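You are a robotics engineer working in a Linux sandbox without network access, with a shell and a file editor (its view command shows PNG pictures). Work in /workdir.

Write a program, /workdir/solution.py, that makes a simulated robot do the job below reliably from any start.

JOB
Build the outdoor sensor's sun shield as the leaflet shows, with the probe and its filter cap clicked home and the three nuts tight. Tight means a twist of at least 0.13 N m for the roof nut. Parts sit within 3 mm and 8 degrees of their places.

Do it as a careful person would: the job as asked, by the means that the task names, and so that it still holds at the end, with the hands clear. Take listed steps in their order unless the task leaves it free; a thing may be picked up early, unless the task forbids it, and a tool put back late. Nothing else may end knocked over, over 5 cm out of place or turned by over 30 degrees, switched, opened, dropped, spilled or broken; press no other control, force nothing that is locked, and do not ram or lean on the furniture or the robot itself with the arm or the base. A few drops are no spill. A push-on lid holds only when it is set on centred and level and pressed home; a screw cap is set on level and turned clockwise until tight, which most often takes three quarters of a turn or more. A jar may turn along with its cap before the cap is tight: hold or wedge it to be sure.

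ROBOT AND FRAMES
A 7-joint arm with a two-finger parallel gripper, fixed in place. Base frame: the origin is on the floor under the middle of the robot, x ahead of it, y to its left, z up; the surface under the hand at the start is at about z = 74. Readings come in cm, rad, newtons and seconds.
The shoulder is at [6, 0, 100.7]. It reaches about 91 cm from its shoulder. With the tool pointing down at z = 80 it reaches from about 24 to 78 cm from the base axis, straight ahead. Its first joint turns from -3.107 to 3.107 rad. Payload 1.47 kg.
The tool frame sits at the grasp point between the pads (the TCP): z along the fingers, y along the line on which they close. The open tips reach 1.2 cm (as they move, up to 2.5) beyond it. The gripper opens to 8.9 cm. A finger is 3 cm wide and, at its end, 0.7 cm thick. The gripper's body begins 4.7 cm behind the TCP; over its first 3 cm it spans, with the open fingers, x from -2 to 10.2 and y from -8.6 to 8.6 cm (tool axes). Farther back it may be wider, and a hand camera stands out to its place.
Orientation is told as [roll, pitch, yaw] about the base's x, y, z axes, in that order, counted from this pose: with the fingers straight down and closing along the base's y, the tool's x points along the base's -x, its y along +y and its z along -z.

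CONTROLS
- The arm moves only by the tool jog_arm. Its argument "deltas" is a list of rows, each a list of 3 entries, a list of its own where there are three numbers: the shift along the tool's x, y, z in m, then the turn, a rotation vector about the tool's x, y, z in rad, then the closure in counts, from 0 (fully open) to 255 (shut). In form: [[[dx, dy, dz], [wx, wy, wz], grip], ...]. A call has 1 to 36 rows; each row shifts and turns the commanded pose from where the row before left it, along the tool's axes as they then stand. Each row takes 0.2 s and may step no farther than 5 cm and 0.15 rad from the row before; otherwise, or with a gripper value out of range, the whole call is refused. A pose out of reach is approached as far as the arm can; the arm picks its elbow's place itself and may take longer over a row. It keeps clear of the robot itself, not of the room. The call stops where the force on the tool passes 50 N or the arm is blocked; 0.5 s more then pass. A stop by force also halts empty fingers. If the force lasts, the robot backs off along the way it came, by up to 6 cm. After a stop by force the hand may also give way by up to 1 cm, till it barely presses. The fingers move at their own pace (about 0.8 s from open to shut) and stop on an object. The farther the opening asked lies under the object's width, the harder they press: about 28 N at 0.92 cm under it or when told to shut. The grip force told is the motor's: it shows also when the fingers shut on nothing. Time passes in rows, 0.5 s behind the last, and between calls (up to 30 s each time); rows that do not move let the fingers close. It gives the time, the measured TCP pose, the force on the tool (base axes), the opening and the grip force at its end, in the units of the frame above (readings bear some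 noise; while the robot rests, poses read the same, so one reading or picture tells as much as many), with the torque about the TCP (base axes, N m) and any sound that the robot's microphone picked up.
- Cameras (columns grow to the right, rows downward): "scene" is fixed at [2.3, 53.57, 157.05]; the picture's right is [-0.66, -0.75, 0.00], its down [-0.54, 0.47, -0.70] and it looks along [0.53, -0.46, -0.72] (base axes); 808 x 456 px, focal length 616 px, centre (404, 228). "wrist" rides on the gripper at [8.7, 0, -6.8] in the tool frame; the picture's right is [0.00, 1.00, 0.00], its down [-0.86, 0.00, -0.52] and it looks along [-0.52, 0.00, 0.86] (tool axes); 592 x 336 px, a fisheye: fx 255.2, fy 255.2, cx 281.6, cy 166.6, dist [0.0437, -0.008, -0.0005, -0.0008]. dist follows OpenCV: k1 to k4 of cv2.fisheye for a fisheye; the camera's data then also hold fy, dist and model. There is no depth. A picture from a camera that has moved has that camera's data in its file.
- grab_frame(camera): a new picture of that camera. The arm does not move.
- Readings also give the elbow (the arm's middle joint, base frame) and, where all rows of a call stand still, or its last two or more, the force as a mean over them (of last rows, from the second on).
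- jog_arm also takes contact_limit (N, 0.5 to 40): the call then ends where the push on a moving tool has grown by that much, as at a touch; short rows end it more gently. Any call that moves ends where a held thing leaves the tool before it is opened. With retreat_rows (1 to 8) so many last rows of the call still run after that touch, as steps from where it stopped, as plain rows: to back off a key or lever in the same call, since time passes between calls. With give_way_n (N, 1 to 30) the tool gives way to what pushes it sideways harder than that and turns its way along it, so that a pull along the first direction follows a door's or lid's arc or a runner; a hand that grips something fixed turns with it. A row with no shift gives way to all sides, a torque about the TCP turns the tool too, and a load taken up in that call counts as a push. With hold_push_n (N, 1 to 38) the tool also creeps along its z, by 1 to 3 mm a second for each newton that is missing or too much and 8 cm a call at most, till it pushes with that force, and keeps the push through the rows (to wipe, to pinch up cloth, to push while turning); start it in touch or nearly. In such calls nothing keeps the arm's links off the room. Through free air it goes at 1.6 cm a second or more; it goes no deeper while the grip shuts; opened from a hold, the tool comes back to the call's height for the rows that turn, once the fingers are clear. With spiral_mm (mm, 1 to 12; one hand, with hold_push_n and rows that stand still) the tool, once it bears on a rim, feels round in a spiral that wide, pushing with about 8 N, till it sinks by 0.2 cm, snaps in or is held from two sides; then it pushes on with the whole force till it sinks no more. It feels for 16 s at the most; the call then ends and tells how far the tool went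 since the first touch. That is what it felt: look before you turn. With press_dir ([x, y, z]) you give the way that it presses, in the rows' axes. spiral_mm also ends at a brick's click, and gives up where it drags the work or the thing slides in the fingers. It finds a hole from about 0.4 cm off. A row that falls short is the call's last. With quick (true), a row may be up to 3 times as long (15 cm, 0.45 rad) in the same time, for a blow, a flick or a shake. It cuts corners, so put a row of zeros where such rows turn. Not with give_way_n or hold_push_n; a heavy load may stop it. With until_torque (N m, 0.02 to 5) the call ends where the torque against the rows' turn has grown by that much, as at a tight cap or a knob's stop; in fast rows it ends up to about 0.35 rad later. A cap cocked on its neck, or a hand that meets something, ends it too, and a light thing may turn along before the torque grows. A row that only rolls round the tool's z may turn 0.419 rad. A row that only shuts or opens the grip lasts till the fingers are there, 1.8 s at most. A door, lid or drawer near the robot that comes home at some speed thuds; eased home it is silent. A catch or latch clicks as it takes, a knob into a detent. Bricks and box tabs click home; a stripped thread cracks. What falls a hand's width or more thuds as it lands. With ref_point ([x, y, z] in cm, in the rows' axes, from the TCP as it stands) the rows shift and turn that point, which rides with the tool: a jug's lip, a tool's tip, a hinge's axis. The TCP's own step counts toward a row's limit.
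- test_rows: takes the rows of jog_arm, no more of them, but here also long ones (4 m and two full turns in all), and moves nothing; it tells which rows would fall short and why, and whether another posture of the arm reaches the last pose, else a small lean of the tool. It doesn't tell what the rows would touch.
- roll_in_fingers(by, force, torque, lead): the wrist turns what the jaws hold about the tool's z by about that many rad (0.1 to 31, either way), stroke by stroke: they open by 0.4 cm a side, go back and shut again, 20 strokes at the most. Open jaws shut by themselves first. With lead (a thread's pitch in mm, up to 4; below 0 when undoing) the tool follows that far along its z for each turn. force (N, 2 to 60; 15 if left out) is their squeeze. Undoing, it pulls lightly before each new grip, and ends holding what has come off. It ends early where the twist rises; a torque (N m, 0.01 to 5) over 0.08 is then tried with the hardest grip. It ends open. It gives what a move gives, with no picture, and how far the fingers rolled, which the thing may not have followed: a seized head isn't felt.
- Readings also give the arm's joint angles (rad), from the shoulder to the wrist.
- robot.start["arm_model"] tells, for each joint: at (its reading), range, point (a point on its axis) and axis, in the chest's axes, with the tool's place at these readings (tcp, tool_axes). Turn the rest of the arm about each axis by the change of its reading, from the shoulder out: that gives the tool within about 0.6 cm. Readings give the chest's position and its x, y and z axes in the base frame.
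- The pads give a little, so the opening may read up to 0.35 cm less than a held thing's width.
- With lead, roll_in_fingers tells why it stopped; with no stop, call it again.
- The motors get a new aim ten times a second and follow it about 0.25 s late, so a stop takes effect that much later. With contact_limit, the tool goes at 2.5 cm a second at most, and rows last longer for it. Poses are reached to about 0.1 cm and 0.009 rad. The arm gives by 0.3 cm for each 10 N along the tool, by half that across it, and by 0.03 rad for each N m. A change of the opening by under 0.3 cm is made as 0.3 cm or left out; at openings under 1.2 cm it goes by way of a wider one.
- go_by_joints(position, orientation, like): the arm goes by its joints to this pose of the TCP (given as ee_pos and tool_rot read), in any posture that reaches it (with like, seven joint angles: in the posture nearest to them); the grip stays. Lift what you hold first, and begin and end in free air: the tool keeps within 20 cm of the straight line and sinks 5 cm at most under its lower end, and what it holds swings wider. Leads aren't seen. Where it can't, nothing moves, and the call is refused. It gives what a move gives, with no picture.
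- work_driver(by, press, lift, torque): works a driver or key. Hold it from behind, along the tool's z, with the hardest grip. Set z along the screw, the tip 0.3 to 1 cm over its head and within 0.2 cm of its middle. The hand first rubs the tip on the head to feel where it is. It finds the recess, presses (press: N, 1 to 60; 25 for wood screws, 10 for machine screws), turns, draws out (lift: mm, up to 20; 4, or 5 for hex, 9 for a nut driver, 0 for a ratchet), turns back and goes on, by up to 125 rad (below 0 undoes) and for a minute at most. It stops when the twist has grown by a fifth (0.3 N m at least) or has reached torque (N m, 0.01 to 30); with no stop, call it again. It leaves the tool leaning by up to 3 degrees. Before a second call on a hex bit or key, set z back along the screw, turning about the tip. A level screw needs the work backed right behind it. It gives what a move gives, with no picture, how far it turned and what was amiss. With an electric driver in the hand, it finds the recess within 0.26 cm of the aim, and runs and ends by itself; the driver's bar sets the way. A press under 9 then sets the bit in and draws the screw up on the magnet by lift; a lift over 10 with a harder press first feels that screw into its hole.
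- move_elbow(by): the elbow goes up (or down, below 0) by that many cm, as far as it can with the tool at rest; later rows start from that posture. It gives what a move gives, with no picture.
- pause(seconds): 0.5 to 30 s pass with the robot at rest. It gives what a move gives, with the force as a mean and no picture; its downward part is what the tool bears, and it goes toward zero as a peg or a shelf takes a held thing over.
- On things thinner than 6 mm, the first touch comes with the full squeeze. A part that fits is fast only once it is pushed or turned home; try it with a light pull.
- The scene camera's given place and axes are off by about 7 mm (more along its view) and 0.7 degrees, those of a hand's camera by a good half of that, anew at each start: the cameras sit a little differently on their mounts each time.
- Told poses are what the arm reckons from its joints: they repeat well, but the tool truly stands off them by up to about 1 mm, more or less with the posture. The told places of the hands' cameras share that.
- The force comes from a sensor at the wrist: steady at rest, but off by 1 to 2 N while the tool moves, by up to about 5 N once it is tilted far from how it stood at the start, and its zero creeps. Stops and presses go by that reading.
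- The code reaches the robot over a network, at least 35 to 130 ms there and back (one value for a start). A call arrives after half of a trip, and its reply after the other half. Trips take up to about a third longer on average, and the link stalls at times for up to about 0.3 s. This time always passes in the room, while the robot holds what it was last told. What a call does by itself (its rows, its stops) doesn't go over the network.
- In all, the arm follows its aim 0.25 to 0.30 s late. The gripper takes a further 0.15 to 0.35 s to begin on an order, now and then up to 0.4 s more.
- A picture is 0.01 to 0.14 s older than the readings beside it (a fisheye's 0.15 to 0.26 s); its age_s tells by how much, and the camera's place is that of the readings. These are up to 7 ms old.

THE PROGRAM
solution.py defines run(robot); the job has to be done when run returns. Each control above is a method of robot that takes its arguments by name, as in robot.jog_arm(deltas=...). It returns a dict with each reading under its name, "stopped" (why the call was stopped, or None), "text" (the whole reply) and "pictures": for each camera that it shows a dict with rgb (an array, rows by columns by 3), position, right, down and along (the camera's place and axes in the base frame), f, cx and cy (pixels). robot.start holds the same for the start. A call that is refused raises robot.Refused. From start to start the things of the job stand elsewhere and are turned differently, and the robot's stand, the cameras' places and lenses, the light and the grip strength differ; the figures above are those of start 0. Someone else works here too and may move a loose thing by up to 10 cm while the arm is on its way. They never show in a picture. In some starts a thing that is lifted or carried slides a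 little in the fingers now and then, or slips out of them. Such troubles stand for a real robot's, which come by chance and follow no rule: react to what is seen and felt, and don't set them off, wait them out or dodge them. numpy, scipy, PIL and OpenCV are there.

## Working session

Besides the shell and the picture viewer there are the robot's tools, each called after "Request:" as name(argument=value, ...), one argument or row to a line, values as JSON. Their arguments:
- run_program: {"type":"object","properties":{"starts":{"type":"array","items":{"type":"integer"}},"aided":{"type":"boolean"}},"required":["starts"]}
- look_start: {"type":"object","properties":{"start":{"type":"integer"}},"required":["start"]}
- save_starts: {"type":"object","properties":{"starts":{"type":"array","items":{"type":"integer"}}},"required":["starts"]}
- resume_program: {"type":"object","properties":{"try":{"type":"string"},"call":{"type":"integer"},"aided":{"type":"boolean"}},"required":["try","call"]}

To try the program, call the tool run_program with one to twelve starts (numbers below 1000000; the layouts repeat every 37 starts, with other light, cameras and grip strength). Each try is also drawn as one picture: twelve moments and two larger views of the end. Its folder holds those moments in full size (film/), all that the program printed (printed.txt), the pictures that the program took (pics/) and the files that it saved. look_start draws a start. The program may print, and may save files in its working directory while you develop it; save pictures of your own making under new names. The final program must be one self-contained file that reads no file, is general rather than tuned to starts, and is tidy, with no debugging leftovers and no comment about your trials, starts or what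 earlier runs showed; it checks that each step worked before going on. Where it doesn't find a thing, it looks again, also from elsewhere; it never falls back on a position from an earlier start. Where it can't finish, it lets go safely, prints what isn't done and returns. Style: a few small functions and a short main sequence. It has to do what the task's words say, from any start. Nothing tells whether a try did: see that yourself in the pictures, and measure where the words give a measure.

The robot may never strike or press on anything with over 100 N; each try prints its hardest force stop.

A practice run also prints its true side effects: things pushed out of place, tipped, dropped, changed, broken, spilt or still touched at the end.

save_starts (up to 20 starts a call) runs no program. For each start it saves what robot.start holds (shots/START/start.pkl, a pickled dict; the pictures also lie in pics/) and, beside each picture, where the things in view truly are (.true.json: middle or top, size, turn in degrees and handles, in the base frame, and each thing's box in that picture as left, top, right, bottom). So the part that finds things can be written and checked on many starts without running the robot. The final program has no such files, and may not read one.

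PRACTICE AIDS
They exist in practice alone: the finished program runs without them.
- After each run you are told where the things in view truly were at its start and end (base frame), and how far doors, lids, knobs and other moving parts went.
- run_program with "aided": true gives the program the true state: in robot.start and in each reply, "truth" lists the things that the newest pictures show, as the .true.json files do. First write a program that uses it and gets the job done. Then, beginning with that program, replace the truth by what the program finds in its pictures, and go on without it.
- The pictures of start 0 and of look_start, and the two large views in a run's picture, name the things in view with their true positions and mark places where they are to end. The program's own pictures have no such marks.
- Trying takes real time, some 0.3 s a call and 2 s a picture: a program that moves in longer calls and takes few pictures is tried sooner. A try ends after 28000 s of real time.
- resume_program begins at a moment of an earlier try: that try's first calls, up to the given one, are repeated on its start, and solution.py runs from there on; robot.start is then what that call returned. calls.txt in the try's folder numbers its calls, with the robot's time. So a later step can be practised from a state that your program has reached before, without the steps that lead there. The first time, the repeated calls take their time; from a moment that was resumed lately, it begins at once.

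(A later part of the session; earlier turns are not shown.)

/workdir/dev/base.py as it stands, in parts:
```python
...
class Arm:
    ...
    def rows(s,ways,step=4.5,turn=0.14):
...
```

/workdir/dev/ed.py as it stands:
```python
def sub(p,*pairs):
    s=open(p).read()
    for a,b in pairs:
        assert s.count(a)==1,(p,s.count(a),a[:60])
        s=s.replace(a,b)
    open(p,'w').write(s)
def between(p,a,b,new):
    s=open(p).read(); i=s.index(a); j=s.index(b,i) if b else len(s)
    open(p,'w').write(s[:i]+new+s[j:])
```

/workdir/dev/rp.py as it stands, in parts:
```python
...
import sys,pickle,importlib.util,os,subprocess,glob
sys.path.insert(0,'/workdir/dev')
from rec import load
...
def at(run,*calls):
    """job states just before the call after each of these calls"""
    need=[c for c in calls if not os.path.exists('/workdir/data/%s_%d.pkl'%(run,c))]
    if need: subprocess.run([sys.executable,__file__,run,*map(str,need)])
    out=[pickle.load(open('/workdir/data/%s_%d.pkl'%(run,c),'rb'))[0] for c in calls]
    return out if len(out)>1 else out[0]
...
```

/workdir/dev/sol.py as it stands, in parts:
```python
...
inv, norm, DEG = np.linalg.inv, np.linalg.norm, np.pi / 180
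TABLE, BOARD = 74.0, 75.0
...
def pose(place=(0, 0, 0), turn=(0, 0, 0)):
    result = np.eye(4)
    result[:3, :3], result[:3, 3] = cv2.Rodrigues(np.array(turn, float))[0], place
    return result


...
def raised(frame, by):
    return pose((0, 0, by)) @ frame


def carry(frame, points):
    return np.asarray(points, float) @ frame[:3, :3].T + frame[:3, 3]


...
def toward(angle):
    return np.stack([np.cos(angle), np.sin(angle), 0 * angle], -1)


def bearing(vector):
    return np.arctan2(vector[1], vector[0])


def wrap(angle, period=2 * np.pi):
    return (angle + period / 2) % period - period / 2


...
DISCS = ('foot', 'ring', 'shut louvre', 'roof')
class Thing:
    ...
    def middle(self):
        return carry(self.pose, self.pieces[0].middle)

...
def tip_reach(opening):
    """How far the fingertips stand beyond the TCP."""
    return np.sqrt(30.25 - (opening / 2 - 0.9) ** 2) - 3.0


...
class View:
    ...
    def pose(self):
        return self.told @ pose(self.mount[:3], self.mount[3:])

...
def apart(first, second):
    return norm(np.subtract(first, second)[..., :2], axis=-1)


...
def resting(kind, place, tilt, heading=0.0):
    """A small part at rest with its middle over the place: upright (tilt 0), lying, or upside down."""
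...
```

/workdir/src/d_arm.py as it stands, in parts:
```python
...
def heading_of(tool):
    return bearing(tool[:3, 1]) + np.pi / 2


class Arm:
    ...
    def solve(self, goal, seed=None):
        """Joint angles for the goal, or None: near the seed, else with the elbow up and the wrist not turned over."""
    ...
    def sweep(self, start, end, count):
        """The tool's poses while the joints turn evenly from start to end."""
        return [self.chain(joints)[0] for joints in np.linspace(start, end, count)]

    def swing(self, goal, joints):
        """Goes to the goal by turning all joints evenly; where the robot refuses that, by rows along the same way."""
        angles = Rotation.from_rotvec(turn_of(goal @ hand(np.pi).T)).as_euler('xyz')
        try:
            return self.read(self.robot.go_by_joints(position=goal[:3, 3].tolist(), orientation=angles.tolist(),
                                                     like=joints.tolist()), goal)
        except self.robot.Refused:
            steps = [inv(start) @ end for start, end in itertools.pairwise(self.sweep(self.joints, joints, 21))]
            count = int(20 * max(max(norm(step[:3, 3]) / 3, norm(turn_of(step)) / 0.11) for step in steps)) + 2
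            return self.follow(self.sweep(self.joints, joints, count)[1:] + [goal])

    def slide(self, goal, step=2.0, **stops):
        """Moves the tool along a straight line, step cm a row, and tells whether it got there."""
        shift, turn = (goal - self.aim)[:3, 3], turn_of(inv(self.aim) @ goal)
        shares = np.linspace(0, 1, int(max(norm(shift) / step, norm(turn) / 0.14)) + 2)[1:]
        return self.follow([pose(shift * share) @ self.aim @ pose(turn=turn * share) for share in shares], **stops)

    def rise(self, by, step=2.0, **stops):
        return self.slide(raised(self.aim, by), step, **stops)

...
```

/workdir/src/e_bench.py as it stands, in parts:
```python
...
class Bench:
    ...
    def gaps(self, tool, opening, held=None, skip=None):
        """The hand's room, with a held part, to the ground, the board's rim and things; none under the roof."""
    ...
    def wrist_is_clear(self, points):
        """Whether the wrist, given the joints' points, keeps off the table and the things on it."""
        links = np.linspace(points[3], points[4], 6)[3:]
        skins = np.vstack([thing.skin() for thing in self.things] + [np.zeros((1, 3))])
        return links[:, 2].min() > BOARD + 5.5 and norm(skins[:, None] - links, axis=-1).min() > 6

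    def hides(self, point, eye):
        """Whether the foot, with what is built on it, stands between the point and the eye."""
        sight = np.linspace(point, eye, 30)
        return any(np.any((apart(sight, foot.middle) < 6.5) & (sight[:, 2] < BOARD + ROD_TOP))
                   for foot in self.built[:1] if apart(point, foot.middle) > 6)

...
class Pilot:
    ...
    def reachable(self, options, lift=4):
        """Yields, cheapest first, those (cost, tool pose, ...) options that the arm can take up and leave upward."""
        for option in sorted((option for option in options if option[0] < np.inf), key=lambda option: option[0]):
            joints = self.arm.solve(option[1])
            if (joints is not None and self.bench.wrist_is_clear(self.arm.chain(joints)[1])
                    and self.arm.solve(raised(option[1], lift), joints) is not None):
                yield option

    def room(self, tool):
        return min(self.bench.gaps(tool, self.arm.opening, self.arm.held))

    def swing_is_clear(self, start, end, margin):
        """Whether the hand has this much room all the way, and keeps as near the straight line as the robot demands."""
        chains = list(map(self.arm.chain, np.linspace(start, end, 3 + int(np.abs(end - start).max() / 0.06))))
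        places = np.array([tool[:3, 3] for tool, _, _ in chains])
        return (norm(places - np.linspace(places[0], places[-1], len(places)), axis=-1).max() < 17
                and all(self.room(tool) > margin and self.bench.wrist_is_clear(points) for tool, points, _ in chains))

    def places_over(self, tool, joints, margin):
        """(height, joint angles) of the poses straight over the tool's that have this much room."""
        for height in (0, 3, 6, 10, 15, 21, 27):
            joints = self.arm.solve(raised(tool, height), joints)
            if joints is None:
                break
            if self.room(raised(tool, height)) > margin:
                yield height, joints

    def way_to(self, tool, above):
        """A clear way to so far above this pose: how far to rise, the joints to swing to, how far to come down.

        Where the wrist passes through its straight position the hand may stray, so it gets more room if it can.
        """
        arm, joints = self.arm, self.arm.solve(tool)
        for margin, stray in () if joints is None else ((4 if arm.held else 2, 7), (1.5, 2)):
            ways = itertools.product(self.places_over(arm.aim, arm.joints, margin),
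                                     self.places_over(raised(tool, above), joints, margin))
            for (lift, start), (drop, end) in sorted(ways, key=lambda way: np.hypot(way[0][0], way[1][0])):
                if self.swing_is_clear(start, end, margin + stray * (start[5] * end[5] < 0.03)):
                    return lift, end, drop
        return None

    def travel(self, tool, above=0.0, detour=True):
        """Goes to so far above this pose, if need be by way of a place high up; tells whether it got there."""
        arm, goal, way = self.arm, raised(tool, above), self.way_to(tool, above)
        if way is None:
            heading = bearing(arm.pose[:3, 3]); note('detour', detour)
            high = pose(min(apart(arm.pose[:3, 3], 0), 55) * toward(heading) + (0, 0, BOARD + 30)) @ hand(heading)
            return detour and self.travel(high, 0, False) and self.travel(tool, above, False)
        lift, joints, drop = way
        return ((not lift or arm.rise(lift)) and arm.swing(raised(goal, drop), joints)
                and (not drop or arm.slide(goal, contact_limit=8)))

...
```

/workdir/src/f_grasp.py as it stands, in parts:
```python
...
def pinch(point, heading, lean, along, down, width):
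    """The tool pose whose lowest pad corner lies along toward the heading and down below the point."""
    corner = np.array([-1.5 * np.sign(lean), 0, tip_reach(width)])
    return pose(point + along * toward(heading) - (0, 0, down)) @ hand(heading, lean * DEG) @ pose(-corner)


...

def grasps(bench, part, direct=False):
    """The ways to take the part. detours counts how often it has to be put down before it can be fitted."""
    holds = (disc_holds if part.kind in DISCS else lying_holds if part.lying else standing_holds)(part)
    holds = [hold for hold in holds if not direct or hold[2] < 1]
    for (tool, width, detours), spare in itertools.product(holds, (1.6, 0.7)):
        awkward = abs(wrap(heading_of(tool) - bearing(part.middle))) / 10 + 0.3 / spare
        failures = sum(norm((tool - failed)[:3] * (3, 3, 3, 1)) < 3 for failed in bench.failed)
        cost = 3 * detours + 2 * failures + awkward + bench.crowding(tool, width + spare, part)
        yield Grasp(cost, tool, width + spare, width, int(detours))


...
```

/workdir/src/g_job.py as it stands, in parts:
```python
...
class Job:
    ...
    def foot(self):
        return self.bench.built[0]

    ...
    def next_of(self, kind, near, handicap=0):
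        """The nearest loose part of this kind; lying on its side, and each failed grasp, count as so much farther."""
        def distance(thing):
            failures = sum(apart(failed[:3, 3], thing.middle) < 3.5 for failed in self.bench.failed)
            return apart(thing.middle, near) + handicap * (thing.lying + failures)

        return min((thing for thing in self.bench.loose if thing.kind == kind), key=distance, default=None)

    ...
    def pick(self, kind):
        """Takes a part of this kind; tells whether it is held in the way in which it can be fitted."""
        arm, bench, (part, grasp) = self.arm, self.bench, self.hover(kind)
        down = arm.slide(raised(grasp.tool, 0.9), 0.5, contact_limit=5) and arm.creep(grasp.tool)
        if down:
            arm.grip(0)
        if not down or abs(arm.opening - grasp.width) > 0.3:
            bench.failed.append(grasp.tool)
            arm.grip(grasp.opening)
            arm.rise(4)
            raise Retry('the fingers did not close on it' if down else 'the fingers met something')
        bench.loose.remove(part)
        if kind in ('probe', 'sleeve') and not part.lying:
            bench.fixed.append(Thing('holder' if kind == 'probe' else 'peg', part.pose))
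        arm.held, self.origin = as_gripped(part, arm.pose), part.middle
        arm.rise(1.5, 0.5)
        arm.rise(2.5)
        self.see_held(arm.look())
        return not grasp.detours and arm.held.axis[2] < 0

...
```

```bash
cd /workdir; grep -H 'left the tool' runs/02[01]_start*/log.txt runs/017*/log.txt | cut -c6-130; awk '/roof: it slipped/{f=1} f' runs/024_start12/log.txt | grep -v -E 'jog|go_' | cut -c1-150 | head -20; sed -n 1,175p src/c_find.py
```

```text
021_start15/log.txt:#42 jog follow<travel t95 052858 [55.1, -10.02, 102.47] F [0.7, 0.8, -0.4] w 0.0 stopped in row 4: the he
021_start29/log.txt:#408 jog follow<travel t675 061433 [65.67, 5.37, 90.82] F [-0.1, 0.1, 0.9] w 0.0 stopped in row 6: the he
021_start29/log.txt:#697 go_ travel<put_down<build<run t1252 070003 [57.08, -32.58, 82.8] F [-1.5, -1.4, -0.6] w 0.0 the held
017_start9/log.txt:#469 jog put_down<build<run t686 234017 [63.22, 18.29, 79.98] F [-0.1, 0.1, 0.1] w 1.2 stopped in row 4: t
017_start9/log.txt:#517 go_ travel<put_down<build<run t742 234404 [67.76, -43.74, 83.2] F [0.2, -0.2, 0.5] w 0.0 the held thi
   !! roof: it slipped out of the fingers; looking again
#547 pic view_of<survey<take_stock<build
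#549 pic view_of<survey<take_stock<build
#551 pic view_of<survey<take_stock<build
#553 pic view_of<survey<take_stock<build
#555 pic view_of<survey<take_stock<build
#557 pic view_of<look_at_foot<take_stock<build
   > stock [ 61.37 -10.29  76.67] 1.57
#559 pic view_of<find<hover<pick
#561 pic view_of<survey<take_stock<find
#563 pic view_of<survey<take_stock<find
#565 pic view_of<survey<take_stock<find
#567 pic view_of<survey<take_stock<find
#569 pic view_of<survey<take_stock<find
#571 pic view_of<look_at_foot<take_stock<find
   > stock [ 61.4  -10.41  76.75] -0.98
#573 pic view_of<find<hover<pick
#575 pic view_of<survey<take_stock<find
#577 pic view_of<survey<take_stock<find
#579 pic view_of<survey<take_stock<find


# ---------------------------------------------------------------- finding things

def play(across, up, tilt, yaw):
    """Spreads of a pose for fit(): cm across and up, degrees of tilt and yaw."""
    return np.array([across, across, up, tilt * DEG, tilt * DEG, yaw * DEG]) + 1e-5


def level_grid(centre, span, cell):
    steps = np.arange(-round(span / cell), round(span / cell) + 1) * cell
    return centre + np.stack(np.meshgrid(steps, steps, [0.0]), -1)[:, :, 0]


def circle(radius, height, count=24):
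    return radius * toward(np.linspace(0, 2 * np.pi, count, endpoint=False)) + (0, 0, height)


def apart(first, second):
    return norm(np.subtract(first, second)[..., :2], axis=-1)


def paint(mask, outlines):
    for outline in outlines:
        cv2.fillConvexPoly(mask, cv2.convexHull(np.int32(np.round(outline * 8))), 1, shift=3)
    return mask


def slices(thing, shrink=0.0):
    """The thing as convex slices, each given by the points of its two circles."""
    for piece in thing.pieces:
        heights = np.clip(piece.heights, piece.heights[0] + shrink, piece.heights[-1] - shrink)
        circles = [carry(thing.pose, piece.at + circle(*place)) for place in zip(piece.radii - shrink, heights)]
        yield from (np.vstack(circles[k:k + 2]) for k in np.flatnonzero(np.diff(heights)))


def open_pixels(view, things):
    """1 where the picture shows neither these things, nor the fingers, nor the lens's rim."""
    outlines = [view.project(points) for thing in things for points in slices(thing)]
    mask = paint(np.zeros(view.rgb.shape[:2], np.uint8), outlines)
    if view.tool is not None:
        for low, high in hand_boxes(view.opening)[:-2]:
            paint(mask, [view.project(carry(view.tool, list(itertools.product(*np.linspace(low, high, 4).T))))])
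        mask[norm(np.indices(mask.shape)[::-1].T - view.centre, axis=-1).T > 280] = 1
    mask[[0, -1]] = mask[:, [0, -1]] = 1
    return np.float32(1 - cv2.dilate(mask, np.ones((5, 5))))


@functools.lru_cache(8)
def tints(view):
    """Per pixel, from -1 (no) to 1 (yes): whether it is board green, orange or ochre, black, or blue."""
    smooth = cv2.GaussianBlur(view.rgb, (0, 0), 0.7)
    red, green, blue = np.moveaxis(smooth, -1, 0)
    greenness, warmth = (green - red) / (green + red + 10), (red - blue) / (red + blue + 20)
    blueness = np.minimum((blue - green) / (blue + green + 20) - 0.14, greenness) / 0.06
    board = np.minimum((greenness - 0.13) / 0.05, -blueness)
    balanced = smooth / (np.median(smooth[board > 1], 0) if np.any(board > 1) else np.float32([52, 88, 83]))
    shade = balanced[..., 1]
    redder, bluer = ((balanced[..., k] - shade) / (shade + 0.05) for k in (0, 2))
    grey = np.minimum((redder + bluer) / 2 - 0.06, bluer - 0.03) / 0.04
    black = np.min([np.maximum(grey, (0.25 - shade) / 0.1), (1.4 - shade) / 0.2, (0.15 - warmth) / 0.08], 0)
    signs = dict(board=board, warm=(warmth - 0.22) / 0.1, black=np.maximum(black, blueness), blue=blueness)
    return {name: np.clip(sign, -1, 1) for name, sign in signs.items()}


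def filling(view, part):
    """How well the picture shows a small part's colour where the part is expected, from -1 to 1."""
    mask = paint(np.zeros(view.rgb.shape[:2], np.float32), map(view.project, slices(part, 0.1))) * open_pixels(view, [])
    return np.sum(mask * tints(view)['warm' if part.kind in ('cap', 'sleeve') else 'black']) / (mask.sum() + 1)


def laid_flat(views, images, grid):
    return [sample(image, view.project(grid)) for view, image in zip(views, images)]


def shade_of(view, thing, radius, height):
    return np.median(sample(view.rgb, view.project(carry(thing.pose, circle(radius, height))))[..., 0])


def nearest_view(views, point):
    return max(views, key=lambda view: view.sees(point + 4 * toward(THIRDS)).sum() - norm(view.eye - point) / 100)


def find_board(views, around):
    """The green board's frame, x pointing away from the robot, and its half sizes."""
    grid = level_grid((*around[:2], BOARD), 66, 0.15)
    votes = sum(sample(tints(view)['board'] * open_pixels(view, []), view.project(grid))
                / norm(grid - view.eye, axis=-1) ** 4 for view in views)
    green = cv2.morphologyEx(np.uint8(votes > 0), cv2.MORPH_OPEN, np.ones((9, 9)))
    count, labels, stats, _ = cv2.connectedComponentsWithStats(cv2.dilate(green, np.ones((15, 15))))
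    if count < 2 or stats[1:, 4].max() < 25000:
        return None
    cells = grid[(labels == 1 + stats[1:, 4].argmax()) & (green > 0), :2]
    corners = cv2.boxPoints(cv2.minAreaRect(np.float32(cells)))
    depth, length = sorted([corners[1] - corners[0], corners[2] - corners[1]], key=norm)
    centre = corners.mean(0)
    frame = pose((*centre, BOARD), (0, 0, bearing(depth * np.sign(depth @ centre))))
    return frame, np.array([norm(depth), norm(length)]) / 2 + 0.15


def find_circles(views, radius, centre, span, hidden=()):
    """(strength, middle) of the level circles of this radius around the centre, at its height."""
    cell, best = 0.25, 0
    grid, offsets = level_grid(centre, span + radius, cell), level_grid(0, radius + 1, cell)
    band = np.exp(-((norm(offsets, axis=-1) - radius) / 0.25) ** 2)
    double = 2 * np.arctan2(offsets[..., 1], offsets[..., 0])
    for view in views:
        flat, seen = laid_flat([view] * 2, (view.rgb, open_pixels(view, hidden)), grid)
        slopes = (cv2.Scharr(flat, -1, 1, 0) + 1j * cv2.Scharr(flat, -1, 0, 1)) / 32
        edges = (slopes ** 2).sum(-1) / ((np.abs(slopes) ** 2).sum(-1) + 12 ** 2) * seen
        best = np.maximum(best, (cv2.filter2D(edges.real, -1, band * np.cos(double))
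                                 + cv2.filter2D(edges.imag, -1, band * np.sin(double))) / band.sum())
    peaks = (best > 0.3) & (best == cv2.dilate(best, np.ones((21, 21)))) & (apart(grid, centre) < span)
    return sorted(zip(best[peaks], grid[peaks]), key=lambda found: -found[0])


def find_turn(views, thing, blockers=None):
    """The turn about its axis that brings a disc's holes, or the foot's rods, onto those in the pictures."""
    options = [Thing(thing.kind, thing.pose @ spin(angle)) for angle in np.arange(-60, 60, 2) * DEG]
    best = max(options, key=lambda option: agreement(views, option, blockers, option.pieces[1:]))
    return best.pose @ inv(thing.pose)


def find_discs(views, centre, span, bench):
    """The loose rings, the shut louvre and the roof around the centre."""
    found, discs = [], []
    for kind in ('ring', 'roof'):
        circles = find_circles(views, SHAPES[kind][0].radii[0], (*centre[:2], BOARD + 0.2), span, bench.built)
        found += [(strength, middle, kind) for strength, middle in circles if bench.beyond(middle) < 1]
    for _, middle, kind in sorted(found, key=lambda option: -option[0]):
        disc, view = Thing(kind, pose((*middle[:2], BOARD))), nearest_view(views, middle)
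        if any(apart(other.middle, middle) < 4 for other in discs + bench.built):
            continue
        if kind == 'ring' and shade_of(view, disc, 1.2, 2.4) > 0.75 * shade_of(view, disc, 4.6, 1.0):
            disc = Thing('shut louvre', disc.pose)
        fit([view], [([disc], play(0.5, 0.02, 3, 0))], bench.built, (4, 3, 2))
        disc.pose = find_turn([view], disc) @ disc.pose
        fit([view], [([disc], play(0.2, 0.02, 3, 5))], bench.built, (2, 1.5))
        if agreement([view], disc, bench.built) > 0.3:
            discs.append(disc)
    return discs


def rim_of(disc):
    rim = Thing(disc.kind, pose((*disc.middle[:2], BOARD)))
    rim.pieces = [Piece([(disc.radius, disc.pieces[0].heights[0])])]
    return rim


def fit_stack(views, built, motion, blockers=()):
    """Fits the foot and its top part, trying around this motion; gives how well they are seen, and the motion."""
    fits = []
    for shift in (np.zeros(3), *circle(0.25, 0, 6)):
        stack = [Thing(thing.kind, pose(shift) @ motion @ thing.pose) for thing in built]
        shown = stack[:1] + [thing for thing in stack[1:] if thing.kind in DISCS or len(stack) < 4][-1:]
        others = [thing for thing in (*stack, *blockers) if thing not in shown]
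        fit(views, [(shown, play(0.3, 0.06, 0.1, 2))], others, (4, 3, 2, 1.5, 1.5))
        shares = [agreement(views, thing, shown + others) for thing in shown if thing.kind in DISCS]
        fits.append((np.mean(shares) - 0.08 * norm(shift), stack[0].pose @ inv(built[0].pose)))
    return max(fits, key=lambda found: found[0])


def find_foot(views, built, span):
    """Moves the foot, with all that is built on it, to where the pictures show it; tells whether they do."""
    foot, top, options = built[0], [thing for thing in built if thing.kind in DISCS][-1], []
    radius, height = (4.59, 1.78) if top is foot else (top.pieces[0].radii[0], 0.2)
    centre = carry(top.pose, (0, 0, height))
    for _, middle in find_circles(views, radius, centre, span)[:3]:
        for start in level_grid(middle - centre, 0.7 * (top is not foot), 0.7).reshape(-1, 3):
            disc = Thing(top.kind, pose(start) @ top.pose)
            disc.pieces = disc.pieces[:1]
            fit(views, [([disc], play(0.5, 0, 0, 0))], (), (5, 4, 3, 2))
            options.append((agreement(views, disc, []), disc.pose @ inv(top.pose)))
    share, motion = max(options, key=lambda option: option[0], default=(0, None))
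    if share > 0.25:
```

```bash
cd /workdir; sed -n 176,291p src/c_find.py; sed -n '/^def fit(/,$p' src/b_vision.py; grep -n -A12 'def sees' src/b_vision.py
```

```text
        stack = [Thing(thing.kind, motion @ thing.pose) for thing in built]
        turned = find_turn(views, stack[0], [thing for thing in stack if thing.kind in DISCS][1:][-1:]) @ motion
        fits = [fit_stack(views, built, start) for start in (motion, turned)]
        share, motion = fits[int(fits[1][0] > fits[0][0] + 0.03)]
    if share > 0.25:
        move(built, motion)
    return share > 0.25


def resting(kind, place, tilt, heading=0.0):
    """A small part at rest with its middle over the place: upright (tilt 0), lying, or upside down."""
    part = Thing(kind, pose(place, (0, 0, heading)) @ pose(turn=(0, tilt, 0)) @ pose(-SHAPES[kind][0].middle))
    part.pose = raised(part.pose, part.radius if part.lying else part.height / 2)
    part.either_way = kind in ('sleeve', 'cap')
    if kind == 'probe' and not part.lying:
        part.pose, part.pieces = raised(part.pose, 0.2), part.pieces + SHAPES['holder']
    return part


def best_match(views, signs, options, spot):
    """Shifts each option over the flattened pictures; gives score, fill and the option that best covers its tint."""
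    cell, best = 0.1, (0, 0, None)
    span, leeway = (7, 3) if options[0].kind == 'probe' else (3.5, 1.2)
    sheets, shifts = laid_flat(views, signs, level_grid(spot, span + leeway, cell)), level_grid(0, leeway, cell)
    for thing in options:
        scores, area, parts = 0, 1, list(slices(thing, 0.08))
        for view, sheet in zip(views, sheets):
            shadows = [view.eye + (points - view.eye) * (spot[2] - view.eye[2]) / (points[:, 2:] - view.eye[2])
                       for points in parts]
            mask = paint(np.zeros((2 * round(span / cell) + 1,) * 2, np.float32),
                         [(shadow - spot + span)[:, :2] / cell for shadow in shadows])
            scores = scores + cv2.matchTemplate(sheet, mask, cv2.TM_CCORR)
            area = area + cv2.matchTemplate(np.abs(sheet), mask, cv2.TM_CCORR)
        top = np.unravel_index(scores.argmax(), scores.shape)
        if scores[top] > best[0]:
            best, thing.pose = (scores[top], scores[top] / area[top], thing), pose(shifts[top]) @ thing.pose
    return best


def kinds_at(view, tint, spot):
    """The kinds of small part that the colours around the spot allow."""
    pixels = view.project(level_grid(spot, 1.0 if tint == 'warm' else 5.5, 0.1))
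    if tint == 'black':
        near_blue = np.sum(sample(tints(view)['blue'], pixels) > 0) > 20
        return ['probe'] * int(near_blue) + ['nut']
    weights = np.maximum(sample(tints(view)['warm'], pixels).ravel(), 1e-6)
    red, green, blue = np.average(sample(view.rgb, pixels).reshape(-1, 3), 0, weights)
    return ['sleeve' if red - green > 0.52 * (red - blue) else 'cap']


def attitudes(kind):
    """The tilts at which a small part can rest, each with the headings at which it looks different."""
    headings = np.arange(0, 180 if kind in ('cap', 'sleeve') else 360, 15) * DEG
    return [(0, [0]), (np.pi / 2, headings)] + [(np.pi, [0])] * (kind == 'nut')


def identify(views, signs, kinds, spot, bench):
    """The small part, of one of these kinds, whose shape and edges best suit the pictures of the spot, or None."""
    foot, reach, found = bench.built[0].middle, bench.built[0].radius + 0.5, []
    for floor, kind in itertools.product(set(bench.surface(level_grid(spot, 1.2, 1.2)).ravel()), kinds):
        for tilt, headings in attitudes(kind):
            options = [resting(kind, (*spot[:2], floor), tilt, heading) for heading in headings]
            score, fill, part = best_match(views, signs, options, spot)
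            if fill > 0.4 and bench.surface(part.middle) == floor and apart(part.middle, foot) > reach:
                fit(views, [([part], play(0.15, 0.02, 0.1, 5 * part.lying))], bench.built, (3, 2, 1.5))
                found.append((score, agreement(views, part, bench.built), part))
    top = max((score for score, _, _ in found), default=1)
    return max(found, key=lambda match: match[0] / top + match[1], default=[None])[-1]


def find_small(views, centre, span, bench, known):
    """The probe, the cap, the sleeves and the nuts around the centre."""
    grid, things = level_grid((*centre[:2], BOARD + 0.3), span, 0.2), []
    inside = (apart(grid, centre) < span) & (bench.beyond(grid) < 0)
    for tint in ('warm', 'black'):
        hidden = bench.built + (known + things) * (tint == 'black')
        signs = [tints(view)[tint] * open_pixels(view, hidden) for view in views]
        votes = cv2.GaussianBlur(sum(laid_flat(views, signs, grid)), (0, 0), 1.5) * inside
        for _ in range(16):
            if votes.max() < 0.3:
                break
            spot = grid[np.unravel_index(votes.argmax(), votes.shape)]
            votes[apart(grid, spot) < 1] = 0
            part = identify(views, signs, kinds_at(nearest_view(views, spot), tint, spot), spot, bench)
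            if part:
                things.append(part)
                signs = [sign * open_pixels(view, [part]) for view, sign in zip(views, signs)]
                votes = np.minimum(votes, cv2.GaussianBlur(sum(laid_flat(views, signs, grid)), (0, 0), 1.5))
    return things


def find_pegs(views, bench):
    """The empty pegs, which show as dark dots on the board."""
    grid, dark, seen = level_grid((*bench.frame[:2, 3], BOARD + 0.3), 45, 0.15), 0, 1
    for view in views:
        green, clear = laid_flat([view] * 2, (view.rgb[..., 1], open_pixels(view, bench.things)), grid)
        green = cv2.GaussianBlur(green, (0, 0), 1) + 1
        around = cv2.morphologyEx(green, cv2.MORPH_CLOSE, np.ones((9, 9)))
        dark, seen = dark + clear * (1 - green / around), seen + clear
    dark = dark / seen * np.all(np.abs(carry(inv(bench.frame), grid)[..., :2]) < bench.half - 2, -1)
    spots = grid[(dark > 0.18) & (dark == cv2.dilate(dark, np.ones((15, 15))))]
    return [Thing('peg', pose((*spot[:2], BOARD))) for spot in spots
            if all(apart(spot, thing.middle) > thing.radius + 1 for thing in bench.things)]


def find_mouth(view, cap):
    """Makes the cap's mouth its lower end, if the picture shows which end that is."""
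    facing = unit(view.eye - cap.middle) @ cap.axis
    inner, outer = (carry(cap.pose, np.vstack([circle(radius, cap.height * (facing > 0)) for radius in radii]))
                    for radii in ((0.15, 0.3, 0.45), (0.6, 0.7)))
    red = cv2.GaussianBlur(view.rgb[..., 0], (0, 0), 1)
    middle, rim = (sample(red, view.project(points)) for points in (inner, outer))
    shade = np.percentile(middle, 15) / (np.percentile(rim, 85) + 1)
    note('mouth', facing, shade)
    if abs(facing) > 0.65 and not 0.38 < shade < 0.52 and view.sees(inner[:48], owner=cap).all():
        cap.point_along((view.eye - cap.middle) * (-1 if shade < 0.45 else 1))
def fit(views, groups, blockers=(), reaches=(5, 4, 3, 2, 1.5, 1.5), mount_play=None):
    """Moves each group of things as one body until its edges lie on those in the pictures.

    groups holds (things, play): how far they may shift along and turn about the base's axes, as six
    spreads or a covariance. With mount_play the wrist camera's mount is corrected too.
    """
    plays = [play for _, play in groups] + [np.full(6, 1e-6) if mount_play is None else mount_play]
    stiffness, total = np.zeros((6 * len(plays),) * 2), np.zeros(6 * len(plays))
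    for k, play in enumerate(map(np.array, plays)):
        stiffness[6 * k:6 * k + 6, 6 * k:6 * k + 6] = inv(play if play.ndim == 2 else np.diag(play ** 2))
    for reach in reaches:
        rows, offsets, weights = [np.zeros((0, len(total)))], [np.zeros(0)], [np.zeros(0)]
        for view, (k, (things, _)) in itertools.product(views, enumerate(groups)):
            for thing in things:
                points, pixels, normals, pulls = view.outline(thing, [*things, *blockers])
                offset, clear = view.find_edges(pixels, normals, reach)
                row, axes = np.zeros((len(points), len(total))), view.pose[:3, :3]
                row[:, 6 * k:6 * k + 6] = np.hstack([pulls, np.cross(points - things[0].middle, pulls)])
                row[:, -6:] = -np.hstack([pulls @ axes, np.cross(points - view.eye, pulls) @ axes])
                rows.append(row), offsets.append(offset), weights.append(clear)
        rows, offsets, weights = np.vstack(rows), np.concatenate(offsets), np.concatenate(weights)
        step = np.zeros(len(total))
        for _ in range(5):
            weighted = rows.T * (weights / (1 + ((offsets - rows @ step) / (0.3 * reach)) ** 2))
            step = np.linalg.solve(weighted @ rows + stiffness, weighted @ offsets - stiffness @ total)
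        total += step
        for (things, _), change in zip(groups, step.reshape(-1, 6)):
            move(things, pose(change[:3]) @ about(things[0].middle, change[3:]))
        views[0].mount += step[-6:] * (mount_play is not None)
38:    def sees(self, points, blockers=(), owner=None):
39-        """Which points lie in the picture, hidden neither by the fingers nor by the blockers."""
40-        pixels, eye = self.project(points), self.eye
41-        seen = np.all((pixels > 4) & (pixels < np.array(self.rgb.shape[1::-1]) - 5), -1)
42-        if self.tool is not None:
43-            seen &= norm(pixels - self.centre, axis=-1) < 275
44-            start = carry(inv(self.tool), eye)
45-            rays = carry(inv(self.tool), points) - start + 1e-9
46-            for low, high in hand_boxes(self.opening)[:-2]:
47-                pad = 0.0 if owner and norm(owner.middle - self.tool[:3, 3]) < 5 else 0.25
48-                ends = np.stack([(low - (0.25, pad, 0.25) - start) / rays, (high + (0.25, pad, 0.25) - start) / rays])
49-                seen &= ends.min(0).max(-1) > np.minimum(ends.max(0).min(-1), 0.99)
50-        for thing in blockers:
```

```bash
cd /workdir; cat > /tmp/e1.py <<'E'
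import sys; sys.path.insert(0,'/workdir/dev')
from ed import *
sub('src/d_arm.py',('''        """Goes to the goal by turning all joints evenly; where the robot refuses that, by rows along the same way."""
''','''        """Goes to the goal by turning all joints evenly: a wide arc in halves and, where that is refused, by rows."""
        start, halfway, end = self.sweep(self.joints, joints, 3)
        if norm((halfway - (start + end) / 2)[:3, 3]) > 15:
            return self.swing(halfway, (self.joints + joints) / 2) and self.swing(goal, joints)
'''))
between('src/e_bench.py','    def swing_is_clear','    def way_to','''    def swing_is_clear(self, start, end, margin):
        chains = map(self.arm.chain, np.linspace(start, end, 3 + int(np.abs(end - start).max() / 0.06)))
        return all(self.room(tool) > margin and self.bench.wrist_is_clear(points) for tool, points, _ in chains)

    def lifted(self, tool, height):
        """The pose this high over the tool's; from close beside the stack the way up slants away from it."""
        built, place = self.bench.built, tool[:3, 3]
        if len(built) > 3 and 6 < apart(place, built[0].middle) < 11 and place[2] < BOARD + 10:
            tool = pose(0.3 * min(height, 10) * toward(bearing(place - built[0].middle))) @ tool
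        return raised(tool, height)

    def places_over(self, tool, joints, margin):
        """(height, joint angles) of the poses over the tool's that have this much room."""
        for height in (0, 3, 6, 10, 15, 21, 27):
            joints = self.arm.solve(self.lifted(tool, height), joints)
            if joints is None:
                break
            if self.room(self.lifted(tool, height)) > margin:
                yield height, joints

''')
sub('src/e_bench.py',('''        return ((not lift or arm.rise(lift)) and arm.swing(raised(goal, drop), joints)''','''        return ((not lift or arm.slide(self.lifted(arm.aim, lift))) and arm.swing(self.lifted(goal, drop), joints)'''),
('sight = np.linspace(point, eye, 30)','sight = np.linspace(point, eye, 30)[2:]'))
sub('src/f_grasp.py',('''def grasps(bench, part, direct=False):''','''def corner_holds(part, foot):
    """By the pads' inner corners, with the hand leaning away from the foot, to bring a part out from beside it."""
    skin = part.skin()
    for turn, lean, along in itertools.product((0, -15, 15, -30, 30), (-12, -18, -24), (1.5, 2.0, 2.4, 2.7)):
        heading = bearing(part.middle - foot.middle) + turn * DEG
        width = np.ptp(skin @ toward(heading + np.pi / 2))
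        tool = pinch(part.middle, heading, lean, along, part.middle[2] - skin[:, 2].min() - 0.15, width)
        x, _, z = carry(inv(tool), skin).T
        yield tool, width, 4.99 - np.mean((x > -1.5) & (z < tip_reach(width))) * 0.99


def grasps(bench, part, direct=False):'''),
('''    holds = [hold for hold in holds if not direct or hold[2] < 1]
''','''    if part.kind not in DISCS and 6 < apart(part.middle, bench.built[0].middle) < 10:
        holds = [*holds, *corner_holds(part, bench.built[0])]
    holds = [hold for hold in holds if not direct or hold[2] < 1]
'''))
sub('src/g_job.py',("abs(arm.opening - grasp.width) > 0.3:","abs(arm.opening - grasp.width) > 0.3 + 0.2 * grasp.detours:"),
("handicap * (thing.lying + failures)","handicap * (thing.lying + failures - thing.middle[2] / 3)"),
('''"""The nearest loose part of this kind; lying on its side, and each failed grasp, count as so much farther."""''','''"""The nearest loose part of this kind; lying, lying low and each failed grasp count as so much farther."""'''))
E
python3 /tmp/e1.py; cat > dev/t61.py <<'E'
from h import *
import rp
job=rp.at('024_start11',647)
b,pilot=job.bench,job.pilot; foot=b.built[0]; b.failed=[]
print([t.kind for t in b.built], [t.kind for t in b.loose])
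full=list(b.built); 
for kind,built in (('nut',full),('sleeve',full[:10])):
  b.built=built; b.loose=[]
  for ang in (0,90,180,270):
    for tilt,rel in ((0,0),(np.pi,0),(np.pi/2,0),(np.pi/2,45),(np.pi/2,90),(np.pi/2,135),(np.pi/2,180)):
        if kind=='sleeve' and (tilt==np.pi or rel>90): continue
        a=(ang+17)*DEG; d=6
        while True:
            p=resting(kind,(*(foot.middle+d*toward(a))[:2],BOARD),tilt,a+rel*DEG); s=p.skin()
            if apart(s[s[:,2]<BOARD+1.2],foot.middle).min()>5.8: break
            d+=.05
        t0=time.time(); g=next(pilot.reachable(grasps(b,p)),None)
        if g is None: print(kind,ang,'%.0f'%(tilt/DEG),rel,'d %.2f'%d,None); continue
        x,_,z=carry(inv(g.tool),s).T
        print(kind,ang,'%.0f'%(tilt/DEG),rel,'d %.2f'%d,'cost %.1f det %d turn %.0f lean %.0f w %.1f/%.1f cov %.2f mid x %.2f z %.2f'%(g.cost,g.detours,wrap(heading_of(g.tool)-a)/DEG,np.arcsin(g.tool[2,0])/DEG,g.width,g.opening,np.mean((x>-1.5)&(z<tip_reach(g.width))),carry(inv(g.tool),p.middle)[0],tip_reach(g.width)-carry(inv(g.tool),p.middle)[2]),'gap %.2f'%b.gaps(g.tool,g.opening)[2],'%.1fs'%(time.time()-t0))
E
cd dev; python3 t61.py
```

```text
['foot', 'probe', 'cap', 'ring', 'ring', 'ring', 'ring', 'ring', 'ring', 'shut louvre', 'sleeve', 'sleeve', 'sleeve', 'roof', 'nut', 'nut'] ['nut']
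nut 0 0 0 d 6.80 cost 1.9 det 0 turn 13 lean -24 w 2.0/3.6 cov 0.25 mid x -0.66 z -0.32 gap 0.53 1.9s
nut 0 180 0 d 6.80 cost 14.7 det 4 turn -0 lean -18 w 2.0/3.6 cov 0.43 mid x -1.07 z 0.16 gap 0.80 0.7s
nut 0 90 0 d 6.90 cost 14.8 det 4 turn 0 lean -18 w 2.0/3.6 cov 0.38 mid x -1.04 z 0.06 gap 0.90 0.6s
nut 0 90 45 d 7.00 cost 14.7 det 4 turn -0 lean -18 w 2.7/4.3 cov 0.50 mid x -0.66 z 0.18 gap 0.61 0.7s
nut 0 90 90 d 6.80 cost 14.9 det 4 turn -0 lean -18 w 2.2/3.8 cov 0.36 mid x -1.04 z 0.06 gap 0.80 0.6s
nut 0 90 135 d 7.30 cost 14.3 det 4 turn -0 lean -18 w 2.7/4.3 cov 0.53 mid x -0.66 z 0.18 gap 0.90 0.6s
nut 0 90 180 d 6.90 cost 14.5 det 4 turn 0 lean -18 w 2.0/3.6 cov 0.45 mid x -1.04 z 0.06 gap 0.90 0.6s
nut 90 0 0 d 6.80 cost 1.7 det 0 turn -2 lean -24 w 2.0/3.6 cov 0.25 mid x -0.66 z -0.32 gap 0.74 1.7s
nut 90 180 0 d 6.80 cost 15.0 det 4 turn 0 lean -24 w 2.0/3.6 cov 0.47 mid x -0.71 z 0.05 gap 0.62 0.7s
nut 90 90 0 d 6.90 cost 4.3 det 1 turn 0 lean -30 w 2.0/3.6 cov 0.39 mid x -0.37 z -0.11 gap 0.71 0.6s
nut 90 90 45 d 7.00 cost 14.8 det 4 turn 0 lean -24 w 2.7/4.3 cov 0.55 mid x -0.21 z 0.16 gap 0.60 0.6s
nut 90 90 90 d 6.80 cost 15.0 det 4 turn 0 lean -24 w 2.2/3.8 cov 0.45 mid x -0.67 z -0.05 gap 0.64 0.6s
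nut 90 90 135 d 7.30 cost 14.5 det 4 turn 0 lean -24 w 2.7/4.3 cov 0.57 mid x -0.21 z 0.16 gap 0.73 0.6s
nut 90 90 180 d 6.90 cost 15.0 det 4 turn 0 lean -18 w 2.0/3.6 cov 0.52 mid x -0.66 z 0.18 gap 0.52 0.6s
nut 180 0 0 d 6.80 cost 1.9 det 0 turn -2 lean -24 w 2.0/3.6 cov 0.25 mid x -0.66 z -0.32 gap 0.83 1.7s
nut 180 180 0 d 6.80 cost 15.1 det 4 turn -0 lean -24 w 2.0/3.6 cov 0.47 mid x -0.71 z 0.05 gap 0.75 0.7s
nut 180 90 0 d 6.90 cost 4.4 det 1 turn -0 lean -30 w 2.0/3.6 cov 0.39 mid x -0.37 z -0.11 gap 0.84 0.6s
nut 180 90 45 d 7.00 cost 15.0 det 4 turn -0 lean -24 w 2.7/4.3 cov 0.55 mid x -0.21 z 0.16 gap 0.60 0.6s
nut 180 90 90 d 6.80 cost 15.2 det 4 turn -0 lean -24 w 2.2/3.8 cov 0.45 mid x -0.67 z -0.05 gap 0.77 0.6s
nut 180 90 135 d 7.30 cost 14.8 det 4 turn -0 lean -24 w 2.7/4.3 cov 0.57 mid x -0.21 z 0.16 gap 0.84 0.6s
nut 180 90 180 d 6.90 cost 15.2 det 4 turn -0 lean -18 w 2.0/3.6 cov 0.45 mid x -1.04 z 0.06 gap 0.90 0.6s
nut 270 0 0 d 6.80 cost 1.6 det 0 turn -2 lean -24 w 2.0/3.6 cov 0.25 mid x -0.66 z -0.32 gap 0.83 1.7s
nut 270 180 0 d 6.80 cost 14.7 det 4 turn 0 lean -24 w 2.0/3.6 cov 0.47 mid x -0.71 z 0.05 gap 0.71 0.7s
nut 270 90 0 d 6.90 cost 4.1 det 1 turn 0 lean -30 w 2.0/3.6 cov 0.39 mid x -0.37 z -0.11 gap 0.80 0.6s
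nut 270 90 45 d 7.00 cost 14.6 det 4 turn 0 lean -24 w 2.7/4.3 cov 0.55 mid x -0.21 z 0.16 gap 0.65 0.6s
nut 270 90 90 d 6.80 cost 14.7 det 4 turn 0 lean -24 w 2.2/3.8 cov 0.45 mid x -0.67 z -0.05 gap 0.75 0.6s
nut 270 90 135 d 7.30 cost 14.3 det 4 turn 0 lean -24 w 2.7/4.3 cov 0.57 mid x -0.21 z 0.16 gap 0.87 0.6s
nut 270 90 180 d 6.90 cost 14.6 det 4 turn -0 lean -18 w 2.0/3.6 cov 0.45 mid x -1.04 z 0.06 gap 0.90 0.6s
sleeve 0 0 0 d 6.45 cost 3.1 det 0 turn 13 lean -24 w 1.2/2.8 cov 0.26 mid x -0.68 z -0.27 gap 0.30 2.2s
sleeve 0 90 0 d 6.75 cost 15.3 det 4 turn 0 lean -18 w 1.1/2.7 cov 0.16 mid x -1.21 z -0.41 gap 1.08 0.4s
sleeve 0 90 45 d 6.85 cost 15.1 det 4 turn 0 lean -18 w 2.1/3.7 cov 0.24 mid x -0.92 z -0.31 gap 0.99 0.4s
sleeve 0 90 90 d 6.40 cost 15.2 det 4 turn 0 lean -18 w 1.8/3.4 cov 0.40 mid x -0.92 z -0.31 gap 0.51 0.4s
sleeve 90 0 0 d 6.45 cost 2.5 det 0 turn -2 lean -24 w 1.2/2.8 cov 0.28 mid x -0.68 z -0.27 gap 0.48 2.2s
sleeve 90 90 0 d 6.75 cost 15.8 det 4 turn -15 lean -18 w 1.6/3.2 cov 0.14 mid x -1.21 z -0.41 gap 0.69 0.4s
sleeve 90 90 45 d 6.85 cost 15.3 det 4 turn 0 lean -18 w 2.1/3.7 cov 0.34 mid x -0.54 z -0.19 gap 0.63 0.4s
sleeve 90 90 90 d 6.40 cost 15.2 det 4 turn 0 lean -18 w 1.8/3.4 cov 0.40 mid x -0.92 z -0.31 gap 0.58 0.4s
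sleeve 180 0 0 d 6.40 cost 3.0 det 0 turn -2 lean -24 w 1.2/2.8 cov 0.28 mid x -0.68 z -0.27 gap 0.40 2.1s
sleeve 180 90 0 d 6.75 cost 9.8 det 2 turn 180 lean 58 w 1.2/2.8 cov 0.30 mid x -1.22 z 0.41 gap 0.24 0.4s
sleeve 180 90 45 d 6.85 cost 15.7 det 4 turn -0 lean -18 w 2.1/3.7 cov 0.34 mid x -0.54 z -0.19 gap 0.63 0.4s
sleeve 180 90 90 d 6.40 cost 15.6 det 4 turn -0 lean -18 w 1.8/3.4 cov 0.40 mid x -0.92 z -0.31 gap 0.58 0.4s
sleeve 270 0 0 d 6.45 cost 2.5 det 0 turn -2 lean -24 w 1.2/2.8 cov 0.28 mid x -0.68 z -0.27 gap 0.43 2.1s
sleeve 270 90 0 d 6.75 cost 15.4 det 4 turn 0 lean -18 w 1.1/2.7 cov 0.16 mid x -1.21 z -0.41 gap 1.08 0.4s
sleeve 270 90 45 d 6.85 cost 15.2 det 4 turn 0 lean -18 w 2.1/3.7 cov 0.24 mid x -0.92 z -0.31 gap 0.99 0.4s
sleeve 270 90 90 d 6.40 cost 15.3 det 4 turn 0 lean -18 w 1.8/3.4 cov 0.40 mid x -0.92 z -0.31 gap 0.51 0.4s
```

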